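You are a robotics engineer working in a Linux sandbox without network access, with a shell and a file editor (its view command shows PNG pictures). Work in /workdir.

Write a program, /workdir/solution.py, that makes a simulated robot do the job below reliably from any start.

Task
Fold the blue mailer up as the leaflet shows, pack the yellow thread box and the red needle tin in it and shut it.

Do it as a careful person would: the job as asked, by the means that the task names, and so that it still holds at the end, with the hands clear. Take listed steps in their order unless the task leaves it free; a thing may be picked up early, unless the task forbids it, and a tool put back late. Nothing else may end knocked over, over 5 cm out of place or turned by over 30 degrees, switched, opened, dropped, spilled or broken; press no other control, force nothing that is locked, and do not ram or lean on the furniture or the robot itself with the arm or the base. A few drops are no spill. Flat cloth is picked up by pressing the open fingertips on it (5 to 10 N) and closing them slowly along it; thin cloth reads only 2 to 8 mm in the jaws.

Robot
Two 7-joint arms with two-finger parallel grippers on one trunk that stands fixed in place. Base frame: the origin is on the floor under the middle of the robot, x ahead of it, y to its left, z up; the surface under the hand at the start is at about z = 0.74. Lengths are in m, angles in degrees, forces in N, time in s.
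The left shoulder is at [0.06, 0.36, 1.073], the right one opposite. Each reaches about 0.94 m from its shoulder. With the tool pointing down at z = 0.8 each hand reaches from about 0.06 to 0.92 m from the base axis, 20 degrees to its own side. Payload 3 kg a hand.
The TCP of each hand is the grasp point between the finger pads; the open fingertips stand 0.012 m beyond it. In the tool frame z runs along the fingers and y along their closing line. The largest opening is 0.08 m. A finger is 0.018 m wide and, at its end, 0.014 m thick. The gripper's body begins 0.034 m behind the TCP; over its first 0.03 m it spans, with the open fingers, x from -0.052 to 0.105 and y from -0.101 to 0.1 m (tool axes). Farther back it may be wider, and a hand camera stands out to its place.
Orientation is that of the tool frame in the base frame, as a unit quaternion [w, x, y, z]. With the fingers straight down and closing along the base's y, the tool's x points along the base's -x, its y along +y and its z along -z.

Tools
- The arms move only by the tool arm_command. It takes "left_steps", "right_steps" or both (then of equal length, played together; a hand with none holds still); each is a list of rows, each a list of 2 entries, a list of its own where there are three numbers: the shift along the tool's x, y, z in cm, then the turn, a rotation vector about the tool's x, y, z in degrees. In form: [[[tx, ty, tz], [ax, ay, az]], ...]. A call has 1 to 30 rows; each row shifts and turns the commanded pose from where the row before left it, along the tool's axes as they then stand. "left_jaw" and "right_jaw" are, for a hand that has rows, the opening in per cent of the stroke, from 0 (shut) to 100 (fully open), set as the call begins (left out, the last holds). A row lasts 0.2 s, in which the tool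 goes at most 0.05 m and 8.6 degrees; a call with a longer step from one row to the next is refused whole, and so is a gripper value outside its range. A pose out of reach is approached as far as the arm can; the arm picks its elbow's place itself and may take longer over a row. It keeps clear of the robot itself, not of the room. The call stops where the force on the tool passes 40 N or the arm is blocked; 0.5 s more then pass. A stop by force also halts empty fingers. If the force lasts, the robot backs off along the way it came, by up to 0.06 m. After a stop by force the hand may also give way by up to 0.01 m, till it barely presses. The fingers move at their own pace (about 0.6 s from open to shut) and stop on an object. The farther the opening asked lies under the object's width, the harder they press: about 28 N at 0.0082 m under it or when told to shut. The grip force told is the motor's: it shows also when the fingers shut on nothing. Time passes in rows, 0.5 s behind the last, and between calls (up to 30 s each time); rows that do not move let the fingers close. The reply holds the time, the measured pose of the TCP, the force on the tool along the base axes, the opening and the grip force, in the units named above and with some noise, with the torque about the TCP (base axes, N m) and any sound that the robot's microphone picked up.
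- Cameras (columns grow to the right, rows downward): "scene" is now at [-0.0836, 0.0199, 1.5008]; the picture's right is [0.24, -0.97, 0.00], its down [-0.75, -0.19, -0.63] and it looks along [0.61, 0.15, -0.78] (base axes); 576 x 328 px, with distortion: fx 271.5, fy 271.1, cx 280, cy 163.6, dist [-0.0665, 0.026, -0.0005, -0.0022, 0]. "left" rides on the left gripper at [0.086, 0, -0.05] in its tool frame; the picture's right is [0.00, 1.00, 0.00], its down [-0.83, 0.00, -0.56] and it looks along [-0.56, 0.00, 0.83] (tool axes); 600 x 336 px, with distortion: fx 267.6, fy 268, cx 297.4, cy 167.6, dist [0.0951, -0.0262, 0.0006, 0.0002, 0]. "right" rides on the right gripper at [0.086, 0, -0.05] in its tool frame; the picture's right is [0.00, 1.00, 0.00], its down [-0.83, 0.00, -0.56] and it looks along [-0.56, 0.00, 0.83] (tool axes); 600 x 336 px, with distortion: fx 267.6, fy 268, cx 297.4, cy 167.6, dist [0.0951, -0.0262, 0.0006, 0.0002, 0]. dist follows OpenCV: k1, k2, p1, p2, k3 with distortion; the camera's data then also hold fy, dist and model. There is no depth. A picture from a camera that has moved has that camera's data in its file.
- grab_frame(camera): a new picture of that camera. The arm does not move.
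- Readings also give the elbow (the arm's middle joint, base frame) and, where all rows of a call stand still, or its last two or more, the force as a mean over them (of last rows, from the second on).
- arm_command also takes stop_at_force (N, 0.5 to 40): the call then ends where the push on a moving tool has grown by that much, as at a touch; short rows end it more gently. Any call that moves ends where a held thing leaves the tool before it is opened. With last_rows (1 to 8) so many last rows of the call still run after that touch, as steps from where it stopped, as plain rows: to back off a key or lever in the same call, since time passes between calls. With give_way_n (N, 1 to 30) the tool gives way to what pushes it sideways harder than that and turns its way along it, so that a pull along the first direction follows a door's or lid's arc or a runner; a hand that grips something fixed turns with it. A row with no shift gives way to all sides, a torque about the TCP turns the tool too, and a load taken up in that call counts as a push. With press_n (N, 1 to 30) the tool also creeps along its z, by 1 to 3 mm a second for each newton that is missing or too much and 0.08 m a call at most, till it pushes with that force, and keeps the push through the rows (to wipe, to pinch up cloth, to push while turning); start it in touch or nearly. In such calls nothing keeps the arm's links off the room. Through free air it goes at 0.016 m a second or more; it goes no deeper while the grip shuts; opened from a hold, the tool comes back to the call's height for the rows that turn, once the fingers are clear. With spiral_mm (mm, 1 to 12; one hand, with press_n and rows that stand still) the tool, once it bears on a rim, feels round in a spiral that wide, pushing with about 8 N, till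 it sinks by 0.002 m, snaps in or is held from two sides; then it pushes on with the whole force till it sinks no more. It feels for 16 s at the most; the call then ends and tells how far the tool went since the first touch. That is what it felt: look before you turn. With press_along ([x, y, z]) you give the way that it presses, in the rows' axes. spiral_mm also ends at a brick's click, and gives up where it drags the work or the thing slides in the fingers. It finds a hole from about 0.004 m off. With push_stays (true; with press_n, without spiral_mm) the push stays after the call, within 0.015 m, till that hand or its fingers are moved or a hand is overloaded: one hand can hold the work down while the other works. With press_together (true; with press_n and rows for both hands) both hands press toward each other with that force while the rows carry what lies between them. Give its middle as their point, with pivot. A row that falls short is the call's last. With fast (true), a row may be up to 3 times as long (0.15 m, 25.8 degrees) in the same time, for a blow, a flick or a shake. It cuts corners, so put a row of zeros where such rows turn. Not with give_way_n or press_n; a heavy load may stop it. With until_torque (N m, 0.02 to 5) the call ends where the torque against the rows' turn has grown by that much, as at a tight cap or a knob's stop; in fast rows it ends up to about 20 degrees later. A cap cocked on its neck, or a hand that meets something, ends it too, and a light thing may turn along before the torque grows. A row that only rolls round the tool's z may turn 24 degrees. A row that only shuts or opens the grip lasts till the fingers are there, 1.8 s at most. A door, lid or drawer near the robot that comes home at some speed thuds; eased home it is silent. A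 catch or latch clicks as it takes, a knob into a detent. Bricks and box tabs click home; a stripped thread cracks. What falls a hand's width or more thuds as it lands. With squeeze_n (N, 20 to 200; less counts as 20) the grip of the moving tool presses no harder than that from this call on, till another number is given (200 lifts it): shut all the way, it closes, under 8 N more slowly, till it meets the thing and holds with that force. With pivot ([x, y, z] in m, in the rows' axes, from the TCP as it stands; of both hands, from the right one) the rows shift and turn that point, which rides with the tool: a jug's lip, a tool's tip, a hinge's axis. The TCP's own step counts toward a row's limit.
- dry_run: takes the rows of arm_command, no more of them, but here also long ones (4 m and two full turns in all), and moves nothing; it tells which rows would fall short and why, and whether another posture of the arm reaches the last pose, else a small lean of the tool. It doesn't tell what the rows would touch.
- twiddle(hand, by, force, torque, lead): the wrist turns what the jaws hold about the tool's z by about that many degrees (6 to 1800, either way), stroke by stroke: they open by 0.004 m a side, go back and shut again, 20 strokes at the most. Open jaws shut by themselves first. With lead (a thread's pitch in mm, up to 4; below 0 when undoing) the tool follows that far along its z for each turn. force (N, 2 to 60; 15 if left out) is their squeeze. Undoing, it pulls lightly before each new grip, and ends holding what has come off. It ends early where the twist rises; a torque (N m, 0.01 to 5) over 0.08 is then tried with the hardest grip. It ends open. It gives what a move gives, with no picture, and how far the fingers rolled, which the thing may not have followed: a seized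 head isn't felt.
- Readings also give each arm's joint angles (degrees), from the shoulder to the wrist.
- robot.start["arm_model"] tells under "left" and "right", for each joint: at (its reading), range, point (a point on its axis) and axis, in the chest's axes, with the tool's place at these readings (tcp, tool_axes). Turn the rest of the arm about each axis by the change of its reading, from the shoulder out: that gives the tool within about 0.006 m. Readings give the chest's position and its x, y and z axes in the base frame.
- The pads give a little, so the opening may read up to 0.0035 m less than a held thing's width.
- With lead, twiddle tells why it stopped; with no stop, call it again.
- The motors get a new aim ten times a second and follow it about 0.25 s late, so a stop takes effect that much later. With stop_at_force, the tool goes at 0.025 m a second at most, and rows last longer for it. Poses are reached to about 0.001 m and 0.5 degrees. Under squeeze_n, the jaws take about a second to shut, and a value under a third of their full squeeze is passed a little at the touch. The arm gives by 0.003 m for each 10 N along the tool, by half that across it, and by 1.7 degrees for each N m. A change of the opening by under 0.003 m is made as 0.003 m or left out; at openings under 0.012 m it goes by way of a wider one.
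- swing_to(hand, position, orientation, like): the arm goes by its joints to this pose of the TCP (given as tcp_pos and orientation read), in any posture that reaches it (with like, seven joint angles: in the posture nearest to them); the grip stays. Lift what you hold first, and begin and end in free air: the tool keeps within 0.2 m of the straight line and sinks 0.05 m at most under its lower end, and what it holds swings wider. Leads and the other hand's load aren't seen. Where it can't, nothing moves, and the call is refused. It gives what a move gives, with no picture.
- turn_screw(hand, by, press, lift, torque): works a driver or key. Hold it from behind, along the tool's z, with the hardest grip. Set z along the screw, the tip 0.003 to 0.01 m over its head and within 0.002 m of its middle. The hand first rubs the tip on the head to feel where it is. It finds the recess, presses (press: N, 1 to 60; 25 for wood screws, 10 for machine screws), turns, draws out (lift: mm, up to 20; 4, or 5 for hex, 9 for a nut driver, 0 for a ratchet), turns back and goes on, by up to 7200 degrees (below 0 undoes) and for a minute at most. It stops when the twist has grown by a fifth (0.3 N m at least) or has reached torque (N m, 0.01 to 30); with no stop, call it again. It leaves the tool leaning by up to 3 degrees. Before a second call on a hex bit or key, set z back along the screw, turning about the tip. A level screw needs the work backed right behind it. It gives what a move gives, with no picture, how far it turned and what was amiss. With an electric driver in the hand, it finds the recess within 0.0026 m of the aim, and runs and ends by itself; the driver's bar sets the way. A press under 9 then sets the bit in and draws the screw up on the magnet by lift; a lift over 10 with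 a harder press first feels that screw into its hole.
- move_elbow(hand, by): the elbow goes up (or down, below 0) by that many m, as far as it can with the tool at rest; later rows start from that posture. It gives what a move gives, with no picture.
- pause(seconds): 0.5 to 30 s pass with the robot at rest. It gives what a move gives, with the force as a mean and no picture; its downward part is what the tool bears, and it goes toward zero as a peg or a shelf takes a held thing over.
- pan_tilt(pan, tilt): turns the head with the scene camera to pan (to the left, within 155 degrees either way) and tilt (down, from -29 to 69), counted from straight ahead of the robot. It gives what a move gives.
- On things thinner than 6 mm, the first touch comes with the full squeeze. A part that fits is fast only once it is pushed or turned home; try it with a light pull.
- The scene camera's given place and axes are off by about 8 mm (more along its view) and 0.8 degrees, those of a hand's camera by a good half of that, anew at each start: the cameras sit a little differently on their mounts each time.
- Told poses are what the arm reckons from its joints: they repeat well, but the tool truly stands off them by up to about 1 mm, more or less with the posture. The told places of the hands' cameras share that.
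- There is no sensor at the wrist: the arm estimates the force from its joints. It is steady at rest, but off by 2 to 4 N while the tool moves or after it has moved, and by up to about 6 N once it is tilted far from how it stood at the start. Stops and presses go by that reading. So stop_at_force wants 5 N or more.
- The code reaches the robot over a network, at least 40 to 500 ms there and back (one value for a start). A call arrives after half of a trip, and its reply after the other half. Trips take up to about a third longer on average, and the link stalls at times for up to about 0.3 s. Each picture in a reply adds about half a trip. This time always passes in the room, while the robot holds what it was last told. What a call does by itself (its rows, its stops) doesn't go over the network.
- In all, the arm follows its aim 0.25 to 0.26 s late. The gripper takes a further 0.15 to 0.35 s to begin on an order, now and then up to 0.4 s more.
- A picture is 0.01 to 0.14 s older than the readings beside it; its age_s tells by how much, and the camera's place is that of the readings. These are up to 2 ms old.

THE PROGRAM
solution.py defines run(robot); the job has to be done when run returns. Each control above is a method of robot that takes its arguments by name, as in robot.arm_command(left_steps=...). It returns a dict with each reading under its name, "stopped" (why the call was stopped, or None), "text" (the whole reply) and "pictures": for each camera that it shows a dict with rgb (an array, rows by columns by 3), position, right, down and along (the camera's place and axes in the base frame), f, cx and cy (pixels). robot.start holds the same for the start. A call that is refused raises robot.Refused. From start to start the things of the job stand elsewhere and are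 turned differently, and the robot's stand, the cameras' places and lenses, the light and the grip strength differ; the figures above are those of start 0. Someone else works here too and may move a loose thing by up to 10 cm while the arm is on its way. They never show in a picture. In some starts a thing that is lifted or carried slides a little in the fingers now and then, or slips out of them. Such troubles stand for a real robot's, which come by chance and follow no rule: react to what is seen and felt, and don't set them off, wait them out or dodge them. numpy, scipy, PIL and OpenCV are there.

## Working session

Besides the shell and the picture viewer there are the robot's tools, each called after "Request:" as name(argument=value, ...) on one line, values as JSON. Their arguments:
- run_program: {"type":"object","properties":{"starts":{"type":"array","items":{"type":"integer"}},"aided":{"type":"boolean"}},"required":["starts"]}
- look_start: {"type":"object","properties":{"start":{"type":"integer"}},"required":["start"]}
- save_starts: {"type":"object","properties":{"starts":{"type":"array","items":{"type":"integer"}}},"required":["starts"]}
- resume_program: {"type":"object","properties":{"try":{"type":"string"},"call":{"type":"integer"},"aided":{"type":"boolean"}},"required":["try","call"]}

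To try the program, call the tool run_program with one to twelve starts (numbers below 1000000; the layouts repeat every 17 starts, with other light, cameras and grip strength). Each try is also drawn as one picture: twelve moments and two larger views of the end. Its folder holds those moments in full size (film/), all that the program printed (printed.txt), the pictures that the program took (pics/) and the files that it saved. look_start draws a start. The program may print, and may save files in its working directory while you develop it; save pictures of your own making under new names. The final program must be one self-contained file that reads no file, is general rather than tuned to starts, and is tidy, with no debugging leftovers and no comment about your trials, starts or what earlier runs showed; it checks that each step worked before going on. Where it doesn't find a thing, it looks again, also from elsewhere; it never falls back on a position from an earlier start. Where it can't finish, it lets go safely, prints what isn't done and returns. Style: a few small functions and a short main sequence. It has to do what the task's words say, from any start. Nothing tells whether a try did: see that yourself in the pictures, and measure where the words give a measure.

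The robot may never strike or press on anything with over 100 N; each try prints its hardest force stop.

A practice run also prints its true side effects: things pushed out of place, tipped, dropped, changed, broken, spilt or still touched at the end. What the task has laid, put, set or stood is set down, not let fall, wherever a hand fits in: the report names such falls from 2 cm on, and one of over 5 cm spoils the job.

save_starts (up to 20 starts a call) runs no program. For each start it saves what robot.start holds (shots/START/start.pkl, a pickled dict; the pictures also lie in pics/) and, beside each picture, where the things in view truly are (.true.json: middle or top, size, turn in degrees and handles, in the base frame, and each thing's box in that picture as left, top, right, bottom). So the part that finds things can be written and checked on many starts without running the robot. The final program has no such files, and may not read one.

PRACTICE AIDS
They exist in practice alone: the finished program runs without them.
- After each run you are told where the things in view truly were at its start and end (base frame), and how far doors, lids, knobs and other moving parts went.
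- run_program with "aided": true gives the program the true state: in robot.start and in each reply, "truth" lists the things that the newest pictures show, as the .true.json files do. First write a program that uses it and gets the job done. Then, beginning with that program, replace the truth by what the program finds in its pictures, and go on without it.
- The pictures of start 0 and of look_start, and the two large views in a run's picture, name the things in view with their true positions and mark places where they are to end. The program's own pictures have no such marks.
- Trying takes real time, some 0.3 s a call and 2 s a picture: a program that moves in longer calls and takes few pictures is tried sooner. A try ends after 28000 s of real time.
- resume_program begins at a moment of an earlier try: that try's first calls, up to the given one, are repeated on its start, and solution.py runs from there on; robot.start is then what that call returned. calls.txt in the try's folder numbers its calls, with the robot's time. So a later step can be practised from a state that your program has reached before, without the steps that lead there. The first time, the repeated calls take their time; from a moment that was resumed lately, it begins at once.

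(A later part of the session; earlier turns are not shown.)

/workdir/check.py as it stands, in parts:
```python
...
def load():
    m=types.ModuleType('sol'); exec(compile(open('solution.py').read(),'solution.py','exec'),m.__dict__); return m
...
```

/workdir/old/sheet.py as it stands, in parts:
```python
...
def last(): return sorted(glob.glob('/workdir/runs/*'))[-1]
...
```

```bash
cd /workdir; for s in 12 7 10 0; do echo "--- $s"; awk '/== pinch_wall 1/{p=1} /== pack thread/{p=0} p' runs/071_start$s/log.txt | cut -c1-170 | head -24; done
```

```text
--- 12
== pinch_wall 1
218  427s R 39.3,87.2,32.5 f-2,2,4 g46.4  
219  428s R 39.1,92.5,25.9 f-2,2,5 g28.4  
220  432s R 39.7,95.4,38.1 f-1,3,-0 g17.1  
221  434s R 39.1,95.2,26.3 f-2,3,3 g17.1  
== lock_wall 1
== click_home 1
222  435s R 39.2,95.1,26.3 f-2,3,2 g16.8  
223  437s R 15.1,95.4,25.9 f-1,2,1 g14.8  
224  439s R 14.6,94.9,25.6 f-2,1,0 g14.2  STOP row 8 (right hand): changed by as much as was asked
225  441s R 14.6,94.9,25.5 f-1,2,1 g9.3  
226  443s R 15.5,96.3,24.5 f-1,3,3 g10.7 click, click 
227  447s R 14.6,94.6,21.1 f-2,1,8 g14.8  
228  448s R 16.2,96.0,29.3 f-2,4,0 g14.8  
229  450s R 16.1,95.9,29.3 f-2,3,0 g49.9  
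230  451s R 15.2,95.9,108.9 f-2,1,0 g49.9  
231  454s R 50.7,183.4,249.4 f-2,2,1 g49.9  
234 LOOK (764,-60,180) moved 27.9 share 0.86 cpu 0.9 lid=3 tuck=1 | true [ 0.4 -0.5  1. ] dyaw 0.1 F=90 B=89 fe+=90 be+=90 T-=81 O+=90 T+=82 I+=98
--- 7
== pinch_wall 1
213  434s R 39.4,87.2,33.0 f-2,1,2 g46.1  
214  436s R 39.0,92.3,26.2 f-2,0,2 g28.4  
215  440s R 39.3,95.4,39.0 f-1,1,1 g9.4  
216  441s R 39.0,95.0,27.1 f1,1,7 g9.4  
== lock_wall 1
== click_home 1
217  443s R 39.0,95.1,26.1 f-1,1,1 g13.3  
218  445s R 15.4,95.6,27.0 f1,2,-1 g13.3  
219  447s R 15.2,94.4,21.3 f0,1,-1 g13.3 click, click STOP row 9 (right hand): changed by as much as was asked
220  450s R 15.2,94.3,21.3 f0,1,-1 g9.4  
221  451s R 14.6,96.0,21.0 f-2,2,7 g10.4  
222  455s R 14.2,95.0,20.1 f4,1,16 g15.5  
223  457s R 15.3,95.5,29.3 f-0,1,0 g15.5  
224  459s R 15.4,95.5,29.3 f-0,1,0 g50.4  
225  460s R 14.6,96.4,109.8 f-1,0,3 g50.4  
226  463s R 40.7,186.8,249.5 f-2,0,-1 g50.4  
229 LOOK (663,-150,177) moved 2.6 share 0.93 cpu 0.9 lid=3 tuck=-0 | true [ 0.8 -0.5  1. ] dyaw 0.9 F=89 B=89 fe+=90 be+=90 T-=88 O+=90 T+=90 I+=89
--- 10
== pinch_wall 1
190  473s R 39.0,87.9,31.9 f-2,-1,0 g46.3  
191  475s R 39.0,92.9,25.1 f-2,0,2 g26.3  
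192  479s R 38.6,96.4,38.3 f0,1,-1 g9.7  
193  481s R 38.7,96.1,26.7 f2,-1,3 g9.3  
== lock_wall 1
== click_home 1
194  483s R 38.9,96.1,26.7 f-0,-1,-0 g13.4  
195  485s R 14.9,95.0,25.8 f-1,-1,-2 g13.4  
196  488s R 15.1,94.6,21.2 f-1,-2,-0 g13.4 click, click STOP row 9 (right hand): changed by as much as was asked
197  491s R 15.1,94.5,21.1 f-1,-2,-0 g9.3  
198  492s R 14.7,96.3,21.0 f-1,0,3 g10.8  
199  497s R 14.6,94.3,19.8 f3,-1,15 g14.9  
200  499s R 15.0,95.2,29.9 f-1,-1,-2 g14.9  
201  501s R 15.1,95.1,29.7 f-1,-1,-2 g49.8  
202  503s R 15.1,95.4,109.8 f-2,-1,-2 g49.8  
203  506s R 52.1,182.9,249.9 f-2,-1,-3 g49.8  
206 LOOK (654,-109,181) moved 3.3 share 0.89 cpu 0.8 lid=3 tuck=0 | true [ 2.  -0.7  1. ] dyaw 0.1 F=90 fe+=90 be+=90 O-=90 T-=84 O+=90 T+=90 I+=90
--- 0
== pinch_wall 1
177  393s R 38.9,86.7,31.3 f-0,-2,4 g46.2  
178  395s R 38.8,92.0,25.6 f-1,-2,4 g26.4  
179  399s R 39.0,95.7,38.3 f-0,-1,2 g11.7  
180  400s R 38.3,95.4,26.5 f-1,-2,6 g9.9  
== lock_wall 1
== click_home 1
181  402s R 39.0,95.3,25.5 f-2,-2,3 g12.8  
182  404s R 15.0,95.5,26.6 f-1,-1,1 g12.8  
183  407s R 14.4,95.1,21.9 f-2,-1,2 g12.8  STOP row 9 (right hand): changed by as much as was asked
184  409s R 14.4,95.1,21.9 f-1,-1,2 g9.2  
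185  410s R 15.0,96.1,21.6 f-1,-0,6 g10.5 click, click 
186  415s R 14.9,94.4,19.9 f3,-2,16 g14.6  
187  416s R 15.5,95.5,29.8 f-1,-3,1 g14.6  
188  419s R 15.6,95.5,29.6 f-0,-3,2 g49.6  
189  420s R 15.4,95.4,109.1 f-1,-2,1 g49.6  
190  423s R 47.3,185.1,249.3 f-1,-1,1 g49.6  
193 LOOK (659,-63,178) moved 5.3 share 0.84 cpu 0.8 lid=3 tuck=1 | true [ 0.2 -1.3  1. ] dyaw 0.8 F=90 B=89 fe+=90 be+=90 T-=82 O+=90 T+=86 I+=93
```

```bash
cd /workdir && cat core.py eyes.py job.py > solution.py && python check.py 13 12 7 0 all | grep -i "pack\|wing" | sed 's/ [LR]\(err\|lim\|tab\)=[^ ]*//g' | cut -c1-330
```

```text
pack1/pick_up Lj4=91(s13,n0)[267,45,295] Lleaf=39(s0,n0)[202,100,25] hands=223(s13,n0)[267,45,295] [215,-368,262]
pack1        Lj4=52(s12,n0)[264,-275,24] Lleaf=44(s13,n0)[264,-223,24] hands=36(s13,n0)[264,-223,103] [215,-368,262]
pack1/is_packed Lj4=57(s12,n0)[264,-275,161] Lleaf=100(s0,n0)[285,-377,131] hands=15(s0,n0)[285,-377,161] [236,-523,262]
pack-1/pick_up Lj4=107(s12,n0)[244,41,231] Lleaf=34(s12,n0)[198,72,23] hands=246(s13,n0)[244,94,231] [215,-368,262]
pack-1       Lj4=72(s12,n0)[264,-204,22] Lleaf=50(s12,n0)[198,72,56] hands=83(s13,n0)[252,-124,161] [215,-368,262]
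pack-1/is_packed Lj4=76(s12,n0)[254,-221,161] Lleaf=100(s0,n0)[285,-306,131] hands=55(s13,n0)[254,-168,161] [215,-368,262]
fold_wing1/hold_rim Lj4=92(s12,n0)[239,-142,47] Lleaf=70(s13,n0)[239,-89,47] hands=120(s13,n0)[239,-89,141] [215,-368,262]
fold_wing1   Rj4=59(s12,n0)[383,-426,141] Rleaf=100(s0,n0)[255,-524,249] hands=75(s12,n0)[239,-142,47] [327,-315,141]
fold_wing1/leave_rim Lj4=92(s12,n0)[239,-142,47] Lleaf=70(s13,n0)[239,-89,47] hands=174(s0,n0)[260,-244,101] [341,-530,141]
fold_wing-1/hold_rim Rj4=87(s12,n0)[314,-421,141] Rleaf=37(s13,n0)[224,-280,47] hands=107(s13,n0)[239,39,151] [224,-280,141]
fold_wing-1  Lj4=57(s12,n0)[383,-99,141] Lleaf=34(s12,n0)[383,-99,141] hands=92(s7,n0)[370,-157,140] [267,-329,47]
```

```bash
cd /workdir && awk '/== raise_walls/{p=1} /== overfold/{p=0} p' runs/071_start12/log.txt | cut -c1-210 | head -90
```

```text
== raise_walls
== bring_near
 16   18s R -65.0,-9.2,100.1 f1,-2,2 g80.0  
 19 LOOK (723,-213,-17) moved 0.1 share 0.86 cpu 0.4 | true [-0.5  0.6  1. ] dyaw 0.4 
 20   20s R -64.9,-9.4,13.2 f2,-0,2 g80.0  
 21   23s R -65.2,-9.2,4.1 f1,-2,2 g80.0  STOP row 12 (right hand): changed by as much as was asked
 22   25s R -64.9,-9.2,3.9 f-3,-4,13 g80.0  
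 23   28s R -122.8,-15.8,4.1 f8,-1,11 g79.2  
 24   28s R -126.6,-16.6,29.1 f2,-2,2 g80.0  
 25   31s R 78.5,-150.4,239.3 f1,-1,1 g80.0  
 28 LOOK (687,-218,-22) moved 22.8 share 0.89 cpu 0.5 | true [-1.4  0.5  2. ] dyaw 0.4 
== take_front_wall
 29   35s L -63.2,66.2,100.5 f0,1,1 g80.0  
 32 LOOK (687,-218,-22) moved 0.4 share 0.93 cpu 0.5 | true [-1.2  0.6  2. ] dyaw 0.5 
 33   37s L -63.1,65.4,13.2 f-1,1,0 g80.0  
 34   40s L -63.6,66.3,6.5 f-0,2,2 g80.0  STOP row 11 (left hand): changed by as much as was asked
 35   42s L -62.7,65.9,6.1 f-6,2,21 g80.0  
 38 LOOK (687,-218,-22) moved 0.6 share 0.73 cpu 0.4 | true [-0.5  1.1  2. ] dyaw -0.8 
 39   46s L -62.5,66.2,6.1 f-5,2,19 g80.0 R 145.4,-29.3,7.6 f2,-2,1 g0.0  
 40   48s L -62.5,66.2,6.1 f-5,2,19 g80.0 R 145.2,-28.8,0.9 f2,-2,3 g0.0  STOP row 7 (right hand): changed by as much as was asked
 41   50s L -62.6,66.2,6.1 f-5,2,20 g80.0 R 136.8,-28.8,1.2 f4,-4,1 g0.0  STOP row 9 (right hand): changed by as much as was asked
 42   51s L -62.8,66.2,6.1 f-6,2,20 g80.0 R 135.4,-29.4,1.4 f12,-5,3 g0.0  
 43   55s L -63.0,66.1,6.0 f-7,3,20 g80.0 R 114.9,-29.6,47.4 f10,-6,2 g0.0  
 44   56s L -62.8,66.2,6.1 f-6,2,20 g80.0 R 140.8,-27.2,9.9 f2,-1,-1 g0.0  
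 45   60s L -62.9,66.0,6.1 f-6,2,20 g80.0 R 61.7,-26.7,52.4 f5,-0,2 g0.0  
 46   62s L -62.8,66.1,6.1 f-6,2,19 g80.0 R 111.3,-27.5,81.8 f2,-2,1 g0.0  
 47   63s L -62.5,66.1,6.1 f-5,2,21 g80.0 R 77.8,-54.2,33.7 f-0,-2,2 g79.8  
 48   65s L -62.4,66.1,6.1 f-3,2,19 g80.0 R 64.5,-54.1,46.9 f2,-4,25 g3.5  
TROUBLE the right hand fell short
TROUBLE the right hand fell short
== start_over
== let_go
 49   67s L -62.4,66.1,6.1 f-3,2,19 g80.0 R 64.5,-54.0,46.9 f2,-4,25 g3.5  
 50   69s L -75.0,88.3,48.9 f-1,1,-0 g80.0 R 64.7,-54.0,46.9 f1,-5,26 g3.5  
 51   71s L -74.1,87.3,259.1 f1,3,-0 g80.0 R 64.7,-54.0,46.9 f2,-5,25 g3.5  
 52   74s R 64.2,-53.7,47.1 f1,-1,-0 g40.0  
 53   76s R 61.7,-54.1,92.7 f1,-1,0 g39.7  
 54   77s R 61.4,-54.0,260.0 f2,-2,1 g39.7  
 55   81s L -139.5,412.2,301.9 f-1,-0,-0 g80.0  
 56   83s R 115.8,-125.9,279.8 f3,-1,2 g79.8  
 57   84s move_elbow R 115.6,-125.5,279.9 f2,-2,2 g79.8 j3 8  
 60 LOOK (680,-221,-24) moved 10.3 share 0.91 cpu 3.0 back=-0 front=50 lid=0 tuck=0 | true [-0.7  0.1  2. ] dyaw 0.3 F=50
== raise_walls
== bring_near
== take_front_wall
 61   90s L -64.5,66.8,101.0 f2,2,-0 g80.0  
 64 LOOK (679,-222,-24) moved 0.5 share 0.93 cpu 0.5 | true [-0.6  0.5  2. ] dyaw 0.4 F=50
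 65   93s L -64.3,65.8,13.2 f1,1,1 g80.0  
 66   96s L -64.5,66.5,6.3 f2,2,2 g80.0  STOP row 12 (left hand): changed by as much as was asked
 67   98s L -63.9,66.3,5.9 f-2,2,20 g80.0  
 70 LOOK (680,-220,-24) moved 1.6 share 0.74 cpu 0.4 | true [-0.5 -1.   2. ] dyaw 0.2 F=50
 71  101s L -63.6,64.9,5.9 f-4,3,20 g80.0 R 145.1,-28.0,84.9 f2,-2,3 g0.0  
 72  103s L -63.6,64.9,5.9 f-4,4,22 g80.0 R 145.0,-28.5,10.1 f2,-2,1 g0.0  
 73  107s L -63.4,64.8,5.9 f-2,2,20 g80.0 R 62.4,-28.5,50.0 f7,-0,0 g0.0  
 74  108s L -63.3,64.8,5.7 f-2,2,20 g80.0 R 110.8,-28.3,80.1 f2,-1,1 g0.0  
 75  110s L -63.3,64.7,5.7 f-2,2,20 g80.0 R 77.7,-55.1,32.8 f2,-0,1 g80.0  
 76  112s L -63.3,64.7,5.7 f-1,2,20 g80.0 R 61.5,-54.8,33.4 f3,-2,2 g2.9  
 77  113s L -64.6,64.8,39.2 f-1,1,1 g80.0  
 78  116s L -147.7,410.6,300.9 f-1,1,-0 g80.0  
 79  119s R 180.6,27.0,32.7 f3,-4,2 g2.9  
 80  123s L -205.5,50.2,101.7 f-1,1,0 g60.0  
 83 LOOK (792,-217,-0) moved 4.0 share 0.73 cpu 0.5 | true [0.5 1.  2. ] dyaw 0.3 F=89
 84  125s L -205.2,49.6,12.3 f0,1,-1 g60.0  
 85  128s L -205.6,50.2,6.2 f2,1,0 g60.0  STOP row 11 (left hand): changed by as much as was asked
 86  130s L -205.1,49.9,5.8 f-5,7,20 g60.6  
 87  135s L -205.0,49.1,6.0 f-1,2,18 g60.6 R -95.2,-54.8,152.5 f4,-2,2 g2.9  
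 88  136s L -210.4,60.5,40.6 f1,1,1 g60.0 R -94.7,-54.5,152.7 f3,-3,6 g2.9  
 89  139s L -79.9,433.4,299.2 f1,1,-0 g60.0 R -94.6,-54.6,152.8 f3,-3,4 g2.9  
 90  143s R -172.0,-55.1,110.2 f-2,-2,13 g2.9  
 92  165s R 61.3,-55.3,33.2 f2,-1,4 g2.9  
 93  168s R -102.0,-37.8,33.0 f1,-1,2 g2.9  
 94  170s R 62.0,-55.5,32.2 f1,-1,1 g69.9  
 95  171s R 62.4,-54.6,99.4 f2,-4,-0 g69.9  
 96  173s R 45.0,-164.2,240.4 f0,-1,1 g69.9  
 99 LOOK (616,-200,-2) moved 14.8 share 0.91 cpu 0.9 back=68 front=40 | true [-0.7  1.2  1. ] dyaw -0.3 F=41 B=69
```

```bash
cd /workdir && awk '/== raise_walls/{p=1} /== overfold/{p=0} p' runs/071_start7/log.txt | cut -c1-210 | head -50; head -30 runs/071_start10/log.txt | cut -c1-200
```

```text
== raise_walls
== bring_near
== take_front_wall
 16   21s L -64.1,65.9,100.5 f-0,-1,0 g79.9  
 19 LOOK (628,-321,13) moved 0.5 share 0.87 cpu 0.4 | true [0.7 2.  1. ] dyaw -0.3 
 20   23s L -63.2,66.0,13.0 f2,-0,-1 g79.9  
 21   26s L -63.2,66.5,6.6 f0,1,1 g79.9  STOP row 11 (left hand): changed by as much as was asked
 22   28s L -62.7,65.0,6.3 f-2,9,20 g79.9  
 25 LOOK (629,-322,13) moved 1.4 share 0.73 cpu 0.4 | true [0.7 1.1 2. ] dyaw -0.3 
 26   33s L -63.0,65.8,6.4 f-2,8,19 g79.9 R 145.1,-26.9,7.5 f-1,-1,1 g0.0  
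 27   35s L -63.0,65.8,6.4 f-2,8,19 g79.9 R 145.0,-27.5,1.1 f-2,0,6 g0.0  
 28   37s L -63.1,65.6,6.4 f-0,5,18 g79.9 R 137.8,-28.1,1.0 f0,-2,3 g0.0  STOP row 8 (right hand): changed by as much as was asked
 29   38s L -63.2,65.6,6.4 f-1,5,20 g79.9 R 137.3,-28.0,0.9 f10,-3,4 g0.0  
 30   42s L -65.4,65.3,6.4 f-7,8,21 g79.9 R 115.2,-29.6,46.2 f8,-4,4 g0.0  
 31   43s L -65.2,65.0,6.4 f-6,6,20 g79.9 R 141.5,-27.5,6.6 f-0,-1,-0 g0.0  
 32   47s L -65.2,64.7,6.4 f-5,5,19 g79.9 R 63.3,-27.6,50.5 f4,-1,4 g0.0  
 33   49s L -65.2,64.7,6.4 f-5,5,19 g79.9 R 111.8,-27.6,78.2 f0,0,0 g0.0  
 34   50s L -64.8,64.5,6.4 f-6,6,20 g79.9 R 77.7,-54.3,31.7 f-1,-0,1 g79.9  
 35   52s R 61.2,-55.2,32.3 f1,-2,2 g2.9  STOP row 6 (left hand): passed its limit at 40 N 
TROUBLE stopped in row 6 (left hand): the force on the tool passed its limit at 40 N (the readings are from after the stop); the commanded pose is now the measured one
TROUBLE stopped in row 6 (left hand): the force on the tool passed its limit at 40 N (the readings are from after the stop); the commanded pose is now the measured one
== start_over
== let_go
 36   54s L -64.7,64.6,6.8 f-1,0,-0 g79.9  
 37   55s L -73.1,88.1,60.4 f-0,-1,-2 g79.9  
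 38   57s L -72.4,87.8,181.0 f1,0,-2 g79.9  
 39   59s R 61.0,-54.8,31.4 f0,-2,1 g40.0  
 40   61s R 61.2,-55.3,92.1 f-0,-0,-1 g40.0  
 41   63s R 61.1,-55.7,259.4 f0,-2,2 g40.0  
 42   66s L 46.2,448.2,299.6 f-0,-1,2 g79.9  
 43   68s R 22.0,-169.7,280.6 f2,2,1 g79.9  
 44   69s move_elbow R 22.3,-169.5,280.6 f2,2,1 g79.9 j3 -16  
 47 LOOK (612,-329,12) moved 20.4 share 0.95 cpu 3.1 back=0 front=48 lid=-0 tuck=0 | true [0.6 1.1 2. ] dyaw 0.3 F=49
== raise_walls
== bring_near
== take_front_wall
 48   76s L -65.5,66.1,99.4 f-1,1,0 g79.9  
 51 LOOK (611,-329,12) moved 0.5 share 0.89 cpu 0.5 | true [0.7 0.7 2. ] dyaw 0.1 F=49
 52   78s L -65.1,66.3,11.9 f0,0,0 g79.9  
 53   81s L -64.6,66.2,6.7 f2,-1,-0 g79.9  STOP row 12 (left hand): changed by as much as was asked
 54   83s L -64.3,65.3,6.2 f-3,6,21 g79.9  
 57 LOOK (613,-331,12) moved 2.1 share 0.76 cpu 0.4 | true [-0.2  1.7  2. ] dyaw 0.2 F=49
 58   87s L -65.0,67.0,6.2 f-3,7,20 g79.9 R 144.4,-27.8,84.8 f1,-1,0 g0.0  
 59   88s L -65.0,67.1,6.2 f-2,4,19 g79.9 R 144.5,-28.1,8.9 f-1,-1,2 g0.0  
 60   93s L -65.2,66.7,6.7 f-2,4,19 g79.9 R 61.8,-28.1,49.9 f5,-2,-2 g0.0  
 61   94s L -65.2,66.6,6.5 f-1,3,19 g79.9 R 110.2,-27.8,79.7 f-0,0,-0 g0.0  
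 62   96s L -65.1,66.6,6.5 f-2,6,21 g79.9 R 77.4,-54.4,33.3 f-1,-2,1 g79.9  
 63   98s L -65.1,66.5,6.5 f-2,5,19 g79.9 R 61.3,-54.5,34.4 f1,0,3 g2.9  
 64   99s L -65.7,68.3,37.5 f0,0,1 g79.9  
 65  102s L 52.2,454.6,299.0 f0,1,0 g79.9  
== survey
  2    3s R 490.1,-347.7,270.5 f0,-1,1 g80.0  
  3    7s L 598.9,-98.8,300.0 f2,0,-1 g80.0  
  7   12s R 628.0,-496.3,270.4 f-0,1,-1 g80.0  
  8   14s L 651.8,-163.2,272.8 f2,-0,-1 g80.0  
box (638,-322,15) true [-0.7  1.3  1. ] dyaw 0.1  leaflet (373,81) [0.375, 0.081, 0.873] share 0.99
== seek thread box
 12   22s L 86.5,482.0,223.1 f1,-1,-3 g80.0  
TROUBLE the left hand fell short
== start_over
== let_go
 13   24s L 86.6,481.6,223.1 f1,-1,-3 g80.0  
 14   26s L 86.4,481.5,282.9 f2,-1,-2 g80.0  
 15   28s L 86.4,481.5,282.8 f2,-1,-1 g80.0  
 16   30s R -54.7,-165.9,270.0 f2,-1,-3 g80.0  
 17   32s R -54.7,-166.0,330.3 f-0,1,-1 g80.0  
 18   33s R -54.8,-166.0,330.2 f-1,1,-1 g80.0  
 19   35s L 119.5,427.0,299.7 f1,-1,-2 g80.0  
 20   37s R 17.6,-170.1,278.4 f2,2,-1 g80.0  
 21   38s move_elbow R 16.7,-169.9,279.5 f1,2,-0 g80.0 j3 -8  
 24 LOOK (638,-322,15) moved 0.6 share 0.95 cpu 2.9 back=-0 front=-0 lid=0 tuck=0 | true [-1.1  1.5  1. ] dyaw 0.1 
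== seek thread box
 25   46s L 99.1,474.2,219.6 f2,-1,-1 g80.0  
 26 ITEM thread box (573,148,81) true [ 2.5  1.5 14. ] dyaw -0
== seek needle tin
 27   48s L 99.1,474.0,219.7 f2,-1,-0 g80.0  
 28 ITEM needle tin (660,144,88) true [-2.3 -2.4 13. ] dyaw -0
== raise_walls
== bring_near
== take_front_wall
```

```bash
cd /workdir && head -14 runs/071_start10/calls.txt | cut -c1-300; head -16 runs/071_start10/joints.txt; cat runs/071_start10/printed.txt
```

```text
1 0.2 s grab_frame
2 3.1 s arm_command
3 6.7 s arm_command
4 7.2 s grab_frame
5 7.9 s grab_frame
6 8.6 s grab_frame
7 12.4 s arm_command
8 14.1 s arm_command
9 14.6 s grab_frame
10 15.2 s grab_frame
11 15.9 s grab_frame
12 22.2 s arm_command
13 24.4 s arm_command
14 26.4 s arm_command
2 left 25.1 -0.1 9.0 133.3 0.0 46.8 34.1
2 right 0.1 -16.5 1.5 144.2 0.4 52.6 -8.9
3 left 26.6 31.4 18.4 78.4 -10.0 71.9 -44.2
3 right 0.1 -16.6 1.5 144.3 0.5 52.5 -8.8
7 left 26.6 31.3 18.4 78.6 -9.9 71.8 -44.0
7 right -4.1 9.0 -9.8 114.7 2.0 56.4 -115.0
8 left 37.3 65.4 17.6 22.7 -15.9 92.7 -64.2
8 right -4.0 8.9 -9.9 114.8 1.9 56.2 -114.8
12 left 10.2 10.4 9.9 120.4 -2.4 49.1 -67.0
12 right -4.0 9.0 -9.9 114.8 1.9 56.2 -114.8
13 left 10.3 10.4 9.9 120.3 -2.5 49.1 -66.9
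13 right -4.0 8.9 -9.9 114.8 1.9 56.2 -114.8
14 left 10.0 6.0 10.2 116.7 -1.3 57.1 -67.7
14 right -4.0 8.9 -9.9 114.8 1.9 56.2 -114.8
15 left 10.0 6.1 10.2 116.6 -1.4 57.1 -67.7
15 right -4.0 8.9 -9.9 114.8 1.9 56.2 -114.8
seek: the left hand fell short.
The mailer is folded, packed and shut.
```

```bash
cd /workdir && awk '/== roll_wall -1/{p=1} p' runs/071_start4/log.txt | cut -c1-190 | head -125 | grep -v "^== \(let_go\|fold_ear\)" | awk 'NR>18'
```

```text
 98  197s R 79.9,-246.4,10.5 f-0,1,0 g80.1  
 99  199s L 46.6,77.4,70.4 f1,-1,-0 g2.8  
100  201s R 80.2,-211.3,25.2 f-0,0,-1 g80.1  
101  203s L 62.7,76.9,36.2 f-1,-0,0 g2.8  
102  206s R 80.1,-149.5,69.7 f1,-1,-2 g80.1  
103  210s R 80.3,-98.3,83.1 f0,-2,0 g80.1  
104  212s R 79.4,-236.5,50.0 f1,2,-2 g80.1  
107 LOOK (576,-294,-4) moved 2.5 share 0.94 cpu 0.5 outer-1=46 | true [-1.  -0.3  2. ] dyaw 0.8 F=90 B=71 fe-=86 fe+=-6 O-=45
== curl_flap -1
108  219s R 38.1,-267.6,112.2 f-2,0,2 g66.1  
109  222s R 38.0,-268.0,114.7 f-0,1,1 g66.1  
110  223s move_elbow R 38.0,-268.0,114.4 f0,0,1 g66.1 j3 8  
111  224s R 38.0,-268.1,65.4 f-0,-0,4 g66.1  
112  229s R 38.7,-84.9,76.9 f-1,-3,5 g65.5  
== prop_lid
113  231s L 60.5,78.3,35.4 f-1,-0,2 g39.8  
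114  234s L -95.4,106.4,128.1 f-1,1,-1 g79.8  
115  237s L -13.5,106.7,144.5 f-2,1,2 g80.1  
116  239s R 38.3,-88.7,42.8 f-0,1,5 g66.1  
TROUBLE 100.125 is not a number from 0 to 100
== start_over
117  241s L -13.5,106.7,144.4 f-2,1,1 g79.8  
118  243s L -3.7,118.3,202.7 f-1,-1,0 g79.8  
119  244s L -2.4,117.8,259.6 f-1,-0,-1 g79.8  
120  246s R 38.3,-88.7,43.3 f0,1,4 g76.2  
121  247s R 53.5,-89.2,101.0 f-1,2,-0 g76.2  
122  249s R 53.3,-90.8,259.5 f-2,-0,1 g76.2  
123  252s L 38.7,420.6,299.5 f-0,-0,0 g79.8  
124  254s R 70.6,-155.8,280.1 f-2,0,-2 g80.1  
125  255s move_elbow R 70.5,-155.6,279.9 f-2,0,-2 g80.1 j3 8  
128 LOOK (584,-289,-7) moved 12.3 share 0.70 cpu 3.0 back=80 front=109 lid=-0 tuck=1 | true [-0.4 -1.1  1. ] dyaw 0.6 F=86 B=80 fe-=84 be-=85 O-=51 T-=54 I-=17
== roll_wall -1
== hold_front -1
129  262s L 60.8,101.9,96.1 f-1,-2,1 g49.8  
132 LOOK (584,-289,-7) moved 0.2 share 0.68 cpu 0.5 | true [-0.4 -1.   1. ] dyaw 0.7 F=86 B=80 fe-=84 fe+=-6 I-=17
133  266s L 60.1,78.3,35.0 f0,-2,-0 g49.8  
134  268s L 60.1,78.2,35.4 f-0,-1,-0 g2.8  
137 LOOK (583,-288,-7) moved 1.6 share 0.67 cpu 0.6 back=78 | true [-0.8 -1.   2. ] dyaw 0.1 F=90 B=78 fe-=87 fe+=-6 be-=84 O-=50
138  276s R 130.2,-263.8,149.4 f-0,2,-1 g80.1  
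139  277s R 130.0,-263.0,49.3 f-1,2,-1 g80.1  
== curl_flap -1
140  284s R 37.7,-264.4,111.3 f-2,1,-1 g66.1  
141  286s R 38.4,-265.3,112.5 f-1,0,3 g66.1  
142  287s move_elbow R 38.5,-264.6,112.4 f-1,0,3 g66.1 j3 15  
143  288s R 37.8,-264.1,64.4 f-0,-0,2 g66.1  
144  294s R 37.5,-81.6,77.3 f0,0,5 g66.1  
== prop_lid
145  296s L 60.3,77.8,35.4 f-1,-1,0 g39.8  
146  298s L -98.4,108.3,127.7 f-2,-1,1 g79.8  
147  302s L -16.0,108.0,143.7 f-0,0,0 g79.8  
148  304s L -15.8,109.0,145.0 f-3,4,4 g80.1 R 38.0,-87.2,43.3 f-0,-3,5 g66.9  
TROUBLE 100.125 is not a number from 0 to 100
== start_over
149  306s L -15.9,109.0,144.9 f-3,3,4 g80.1  
150  307s L -5.7,120.5,201.9 f-2,-0,-2 g79.8  
151  308s L -5.1,120.8,259.2 f-1,-1,-2 g79.8  
152  310s R 37.1,-85.9,42.2 f-1,0,3 g75.9  
153  312s R 51.7,-86.3,99.6 f-2,1,0 g75.9  
154  314s R 53.3,-85.8,260.4 f-1,1,1 g75.9  
155  317s L 7.9,414.1,300.9 f-2,1,1 g79.8  
156  319s R 78.8,-151.6,280.2 f-3,1,0 g80.1  
157  320s move_elbow R 78.7,-151.4,280.2 f-3,2,0 g80.1 j3 15  
160 LOOK (596,-250,-14) moved 43.0 share 0.71 cpu 2.5 back=80 front=118 lid=-0 tuck=2 | true [-0.5 -0.5  1. ] dyaw 0.1 F=86 fe-=84 be-=85 O-=40 T-=54 I-=18
== roll_wall -1
== hold_front -1
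161  327s L 61.4,101.7,96.0 f-0,-1,-1 g49.8  
164 LOOK (596,-250,-14) moved 0.5 share 0.70 cpu 0.4 | true [-0.5 -0.3  1. ] dyaw 0.3 F=86 B=80 fe-=84 fe+=-6 I-=18
165  331s L 60.5,77.2,35.7 f-1,-0,2 g49.8  
166  334s L 60.5,77.4,35.8 f-1,-0,2 g2.8  
169 LOOK (596,-249,-14) moved 0.8 share 0.67 cpu 0.6 back=78 | true [-0.5 -1.1  2. ] dyaw 0.4 F=90 B=78 fe-=86 fe+=-6 be-=84 O-=40
170  341s R 128.2,-262.8,155.1 f-1,2,-1 g80.1  
171  343s R 129.0,-265.8,50.9 f-1,2,-1 g80.1  
== curl_flap -1
172  349s R 37.4,-266.2,112.9 f-0,-0,2 g66.1  
173  352s R 37.3,-267.2,114.1 f-0,-1,1 g66.1  
174  353s move_elbow R 37.2,-267.0,114.0 f-0,-1,1 g66.1 j3 19  
175  354s R 37.1,-266.6,66.6 f1,2,2 g66.1  
176  359s R 37.0,-83.1,77.3 f-1,-1,5 g66.1  
== prop_lid
177  361s L 60.1,76.6,35.8 f0,-1,0 g39.8  
178  364s L -97.2,108.0,128.1 f1,-1,0 g79.8  
179  368s L -15.5,106.4,144.8 f-0,0,0 g79.8  
180  370s R 39.1,-90.9,46.0 f-2,-6,8 g67.2  
TROUBLE 100.125 is not a number from 0 to 100
== start_over
181  372s L -15.7,106.8,146.7 f-2,2,3 g80.1 R 39.2,-90.8,46.0 f-1,-6,8 g67.2  
182  374s L -5.3,118.4,203.1 f-1,-1,-1 g79.8  
183  374s L -5.6,118.7,260.5 f-1,-0,-1 g79.8  
184  377s R 38.9,-87.2,45.2 f-0,-1,2 g76.4  
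185  378s R 51.6,-88.5,100.9 f-1,-0,-0 g76.4  
186  380s R 51.0,-89.1,259.8 f-2,0,1 g76.4  
187  382s L -45.9,372.1,301.0 f-1,0,1 g79.8  
188  385s R 98.2,-140.0,280.3 f-2,1,-0 g80.1  
189  386s move_elbow R 98.2,-139.9,280.4 f-2,1,-0 g80.1 j3 20  
192 LOOK (601,-222,-15) moved 27.4 share 0.74 cpu 2.4 back=80 front=86 lid=-0 tuck=4 | true [-0.3 -0.9  1. ] dyaw -0.4 F=86 fe-=84 be-=85 O-=42 T-=54 I-=18
== roll_wall -1
== hold_front -1
193  392s L 60.8,102.2,95.0 f1,-0,0 g49.8  
196 LOOK (600,-222,-15) moved 0.7 share 0.70 cpu 0.4 | true [ 0.1 -1.2  1. ] dyaw -0.2 F=86 B=80 fe-=84 fe+=-6 I-=18
197  396s L 60.7,78.6,34.5 f-2,1,2 g49.8  
198  398s L 60.9,78.7,34.1 f-2,0,1 g2.8  
201 LOOK (601,-222,-15) moved 0.5 share 0.64 cpu 0.6 back=78 | true [-1.4 -0.9  2. ] dyaw -0.3 F=90 B=78 fe-=86 fe+=-6 be-=84 O-=42
```

```bash
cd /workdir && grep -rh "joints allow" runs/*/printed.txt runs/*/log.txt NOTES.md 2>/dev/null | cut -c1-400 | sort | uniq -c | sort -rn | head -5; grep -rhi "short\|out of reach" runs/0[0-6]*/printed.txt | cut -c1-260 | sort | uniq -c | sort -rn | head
```

```text
      1 {'right_finger_force', 'the right forearm leant on something, up to 4 N', 'chest position', 'left_finger_force', 'left_finger_gap', 'time_s', 'right_torque', 'left_elbow', 'right_tcp_pos', 'left_tcp_pos', 'right_orientation', 'right_joint angles', 'heard', 'left_wrist_force', 'right_wrist_force', 'chest axes', 'right_elbow', 'left_torque', 'left_mean force', 'right_mean force', 'left_orientation',
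      1 right joints allow a turn about the tool's z of: [330.0, -90.0]
      1 left joints allow a turn about the tool's z of: [30.0, -280.0]
      1 left joints allow a turn about the tool's z of: [250.0, -170.0]
      1 ['stopped', 'text', 'time_s', 'left_tcp_pos', 'left_orientation', 'left_wrist_force', 'left_mean force', 'left_torque', 'left_finger_gap', 'left_finger_force', 'left_joint angles', 'left_elbow', 'right_tcp_pos', 'right_orientation', 'right_wrist_force', 'right_mean force', 'right_torque', 'right_finger_gap', 'right_finger_force', 'right_joint angles', 'right_elbow', "right joints allow a turn abou
      2     log(f'{s.n:3d} TRUE {tag}',pose,' '.join(f'{k}={ang[k]:.{getattr(s,"digits",0)}f}' for k in SHORT.values() if k in ang and abs(ang[k])>1.5))
```

```bash
cd /workdir && cat > trk.py <<'E'
import pickle,glob,sys,numpy as np
for a in sys.argv[1:]:
    d=glob.glob(f'runs/{a}')[0]; last={}
    for f in sorted(glob.glob(d+'/v*.pkl')):
        T=pickle.load(open(f,'rb'))['things']; o=[]
        for k,t in T.items():
            if 'centre' in t and not k.startswith('blue'):
                c=np.round(1000*np.array(t['centre']))
                if k not in last or np.abs(c-last[k]).max()>1.5: o.append(f"{k.split()[-1]} {c.astype(int).tolist()} {t.get('yaw')}"+(f" size {t.get('size')}" if k not in last else '')); last[k]=c
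        if o: print(a,f[-13:-4],*o,sep=' | ')
E
python trk.py 071_start0 071_start10; awk '/== pack thread/{p=1} /== fold_wing 1/{p=0} p' runs/071_start10/log.txt | cut -c1-150
```

```text
071_start0 | v013_item | box [546, 380, 754] 68.0 size [0.1, 0.046, 0.02] | tin [631, 351, 753] 75.0 size [0.09, 0.052, 0.018] | leaflet [344, 280, 873] 90.0 size [0.42, 0.193, 0.265] | tray [588, 366, 746] 71.0 size [0.15, 0.2, 0.013]
071_start0 | v197_item | tray [360, 380, 576] 90.0 size [0.15, 0.24, 0.013]
071_start0 | v204_look | box [649, -101, 833] 178.0
071_start0 | v211_item | box [659, -99, 753] 178.0
071_start0 | v223_look | tin [659, -28, 831] 178.0
071_start0 | v230_item | tin [661, -30, 752] 178.0
071_start0 | v245_look | box [656, -98, 753] 177.0
071_start0 | v251_look | tray [575, 369, 746] 71.0
071_start0 | v261_look | tray [365, -27, 576] 90.0 size [0.2, 0.3, 0.013]
071_start0 | v269_look | box [666, -103, 753] -95.0 | tin [604, -94, 752] -92.0
071_start0 | v310_look | box [666, -109, 753] -96.0 | tin [603, -100, 752] -93.0
071_start10 | v024_look | box [572, 151, 754] 81.0 size [0.1, 0.046, 0.02] | tin [662, 142, 753] 88.0 size [0.09, 0.052, 0.018] | tray [617, 147, 746] 84.0 size [0.15, 0.2, 0.013] | leaflet [375, 81, 873] 87.0 size [0.42, 0.193, 0.265]
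071_start10 | v081_look | cover [410, -83, 592] -180.0 size [0.229, 0.059, 0.045]
071_start10 | v217_look | box [646, -146, 833] -179.0
071_start10 | v224_item | box [653, -148, 753] -179.0
071_start10 | v236_look | tin [648, -75, 831] -179.0
071_start10 | v243_item | tin [652, -76, 752] -179.0
071_start10 | v248_look | tray [605, 147, 746] 85.0
071_start10 | v264_look | box [651, -149, 753] 180.0
071_start10 | v274_look | tray [415, -227, 576] 90.0 size [0.2, 0.3, 0.013]
071_start10 | v282_look | box [692, -168, 753] -92.0 | tin [626, -156, 752] -94.0
071_start10 | v298_look | box [691, -165, 753] -92.0 | tin [625, -153, 752] -94.0
071_start10 | v324_look | box [691, -169, 753] -92.0 | tin [624, -165, 752] -92.0
== pack thread box
== pick_up thread box
207  512s L 76.8,-288.9,219.5 f-2,2,0 g79.9  
208 ITEM thread box (574,147,81) true [ 3.5  2.6 14. ] dyaw -0
209  514s L 75.8,-256.7,103.7 f-1,1,-1 g79.9  
210 ITEM thread box (573,147,82) true [ 3.3  1.8 14. ] dyaw -1
211  517s L 77.5,-257.3,49.2 f-1,1,1 g79.9  
212  519s L 77.1,-257.3,13.9 f-3,0,0 g79.9  
213  523s L 77.0,-257.4,13.8 f-4,0,-1 g44.4  
214  529s L 4.7,36.9,92.8 f-1,-2,-1 g44.4  
217 LOOK (654,-108,181) moved 0.7 share 0.57 cpu 0.5 | true [ 2.2 -0.   1. ] dyaw 0.2 F=90 B=89 fe-=90 fe+=90 O-=90 T-=84 I-=95 O+=90 T+=90 I+=90
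== hold_offset thread box
  -> 1.0
219  535s L -1.4,37.9,90.8 f-1,0,-2 g44.4  
220  539s L -1.5,38.6,20.5 f-0,0,0 g44.4  STOP row 16 (left hand): changed by as much as was asked
221  541s L -1.6,38.5,20.5 f-1,0,-0 g55.4  
222  543s L -1.2,37.4,90.4 f-2,-1,-1 g55.4  
223  544s L 10.0,18.7,150.4 f-1,1,-0 g80.0  
224 ITEM thread box (657,-148,0) true [-3.7 -0.  13. ] dyaw 1
225  547s L 21.4,-280.2,149.7 f-1,1,-0 g80.0  
== pack needle tin
== pick_up needle tin
226  552s L -8.8,-282.6,220.2 f-0,-0,-2 g80.0  
227 ITEM needle tin (662,143,88) true [-1.4 -0.  13. ] dyaw 0
228  554s L -11.0,-251.5,102.0 f-1,-1,-0 g80.0  
229 ITEM needle tin (663,143,88) true [-0.8  0.9 13. ] dyaw -0
230  557s L -12.0,-251.3,47.0 f-2,0,0 g80.0  
231  559s L -12.2,-251.3,13.1 f1,-1,3 g79.8  
232  563s L -12.6,-251.2,13.4 f-1,-3,4 g51.4  
233  568s L 7.2,-33.1,91.0 f-1,1,-1 g51.4  
236 LOOK (655,-109,181) moved 1.6 share 0.65 cpu 0.5 | true [ 2.9 -0.3  1. ] dyaw 0.3 F=90 B=89 fe-=90 O-=90 T-=84 I-=95 O+=90 T+=90 I+=90
== hold_offset needle tin
  -> -3.0
238  572s L 3.1,-33.8,91.4 f-2,1,-2 g51.4  
239  577s L 1.7,-33.8,21.3 f-2,1,-0 g51.4  STOP row 16 (left hand): changed by as much as was asked
240  579s L 2.8,-33.8,21.1 f-1,1,1 g61.4  
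241  580s L 3.7,-32.8,88.9 f-3,-2,-1 g61.4  
242  582s L 11.3,-16.6,149.7 f-2,0,-0 g80.0  
243 ITEM needle tin (654,-74,0) true [-1.9 -2.  12. ] dyaw 1
244  585s L 20.9,-279.7,149.4 f-2,2,-0 g80.0  
```

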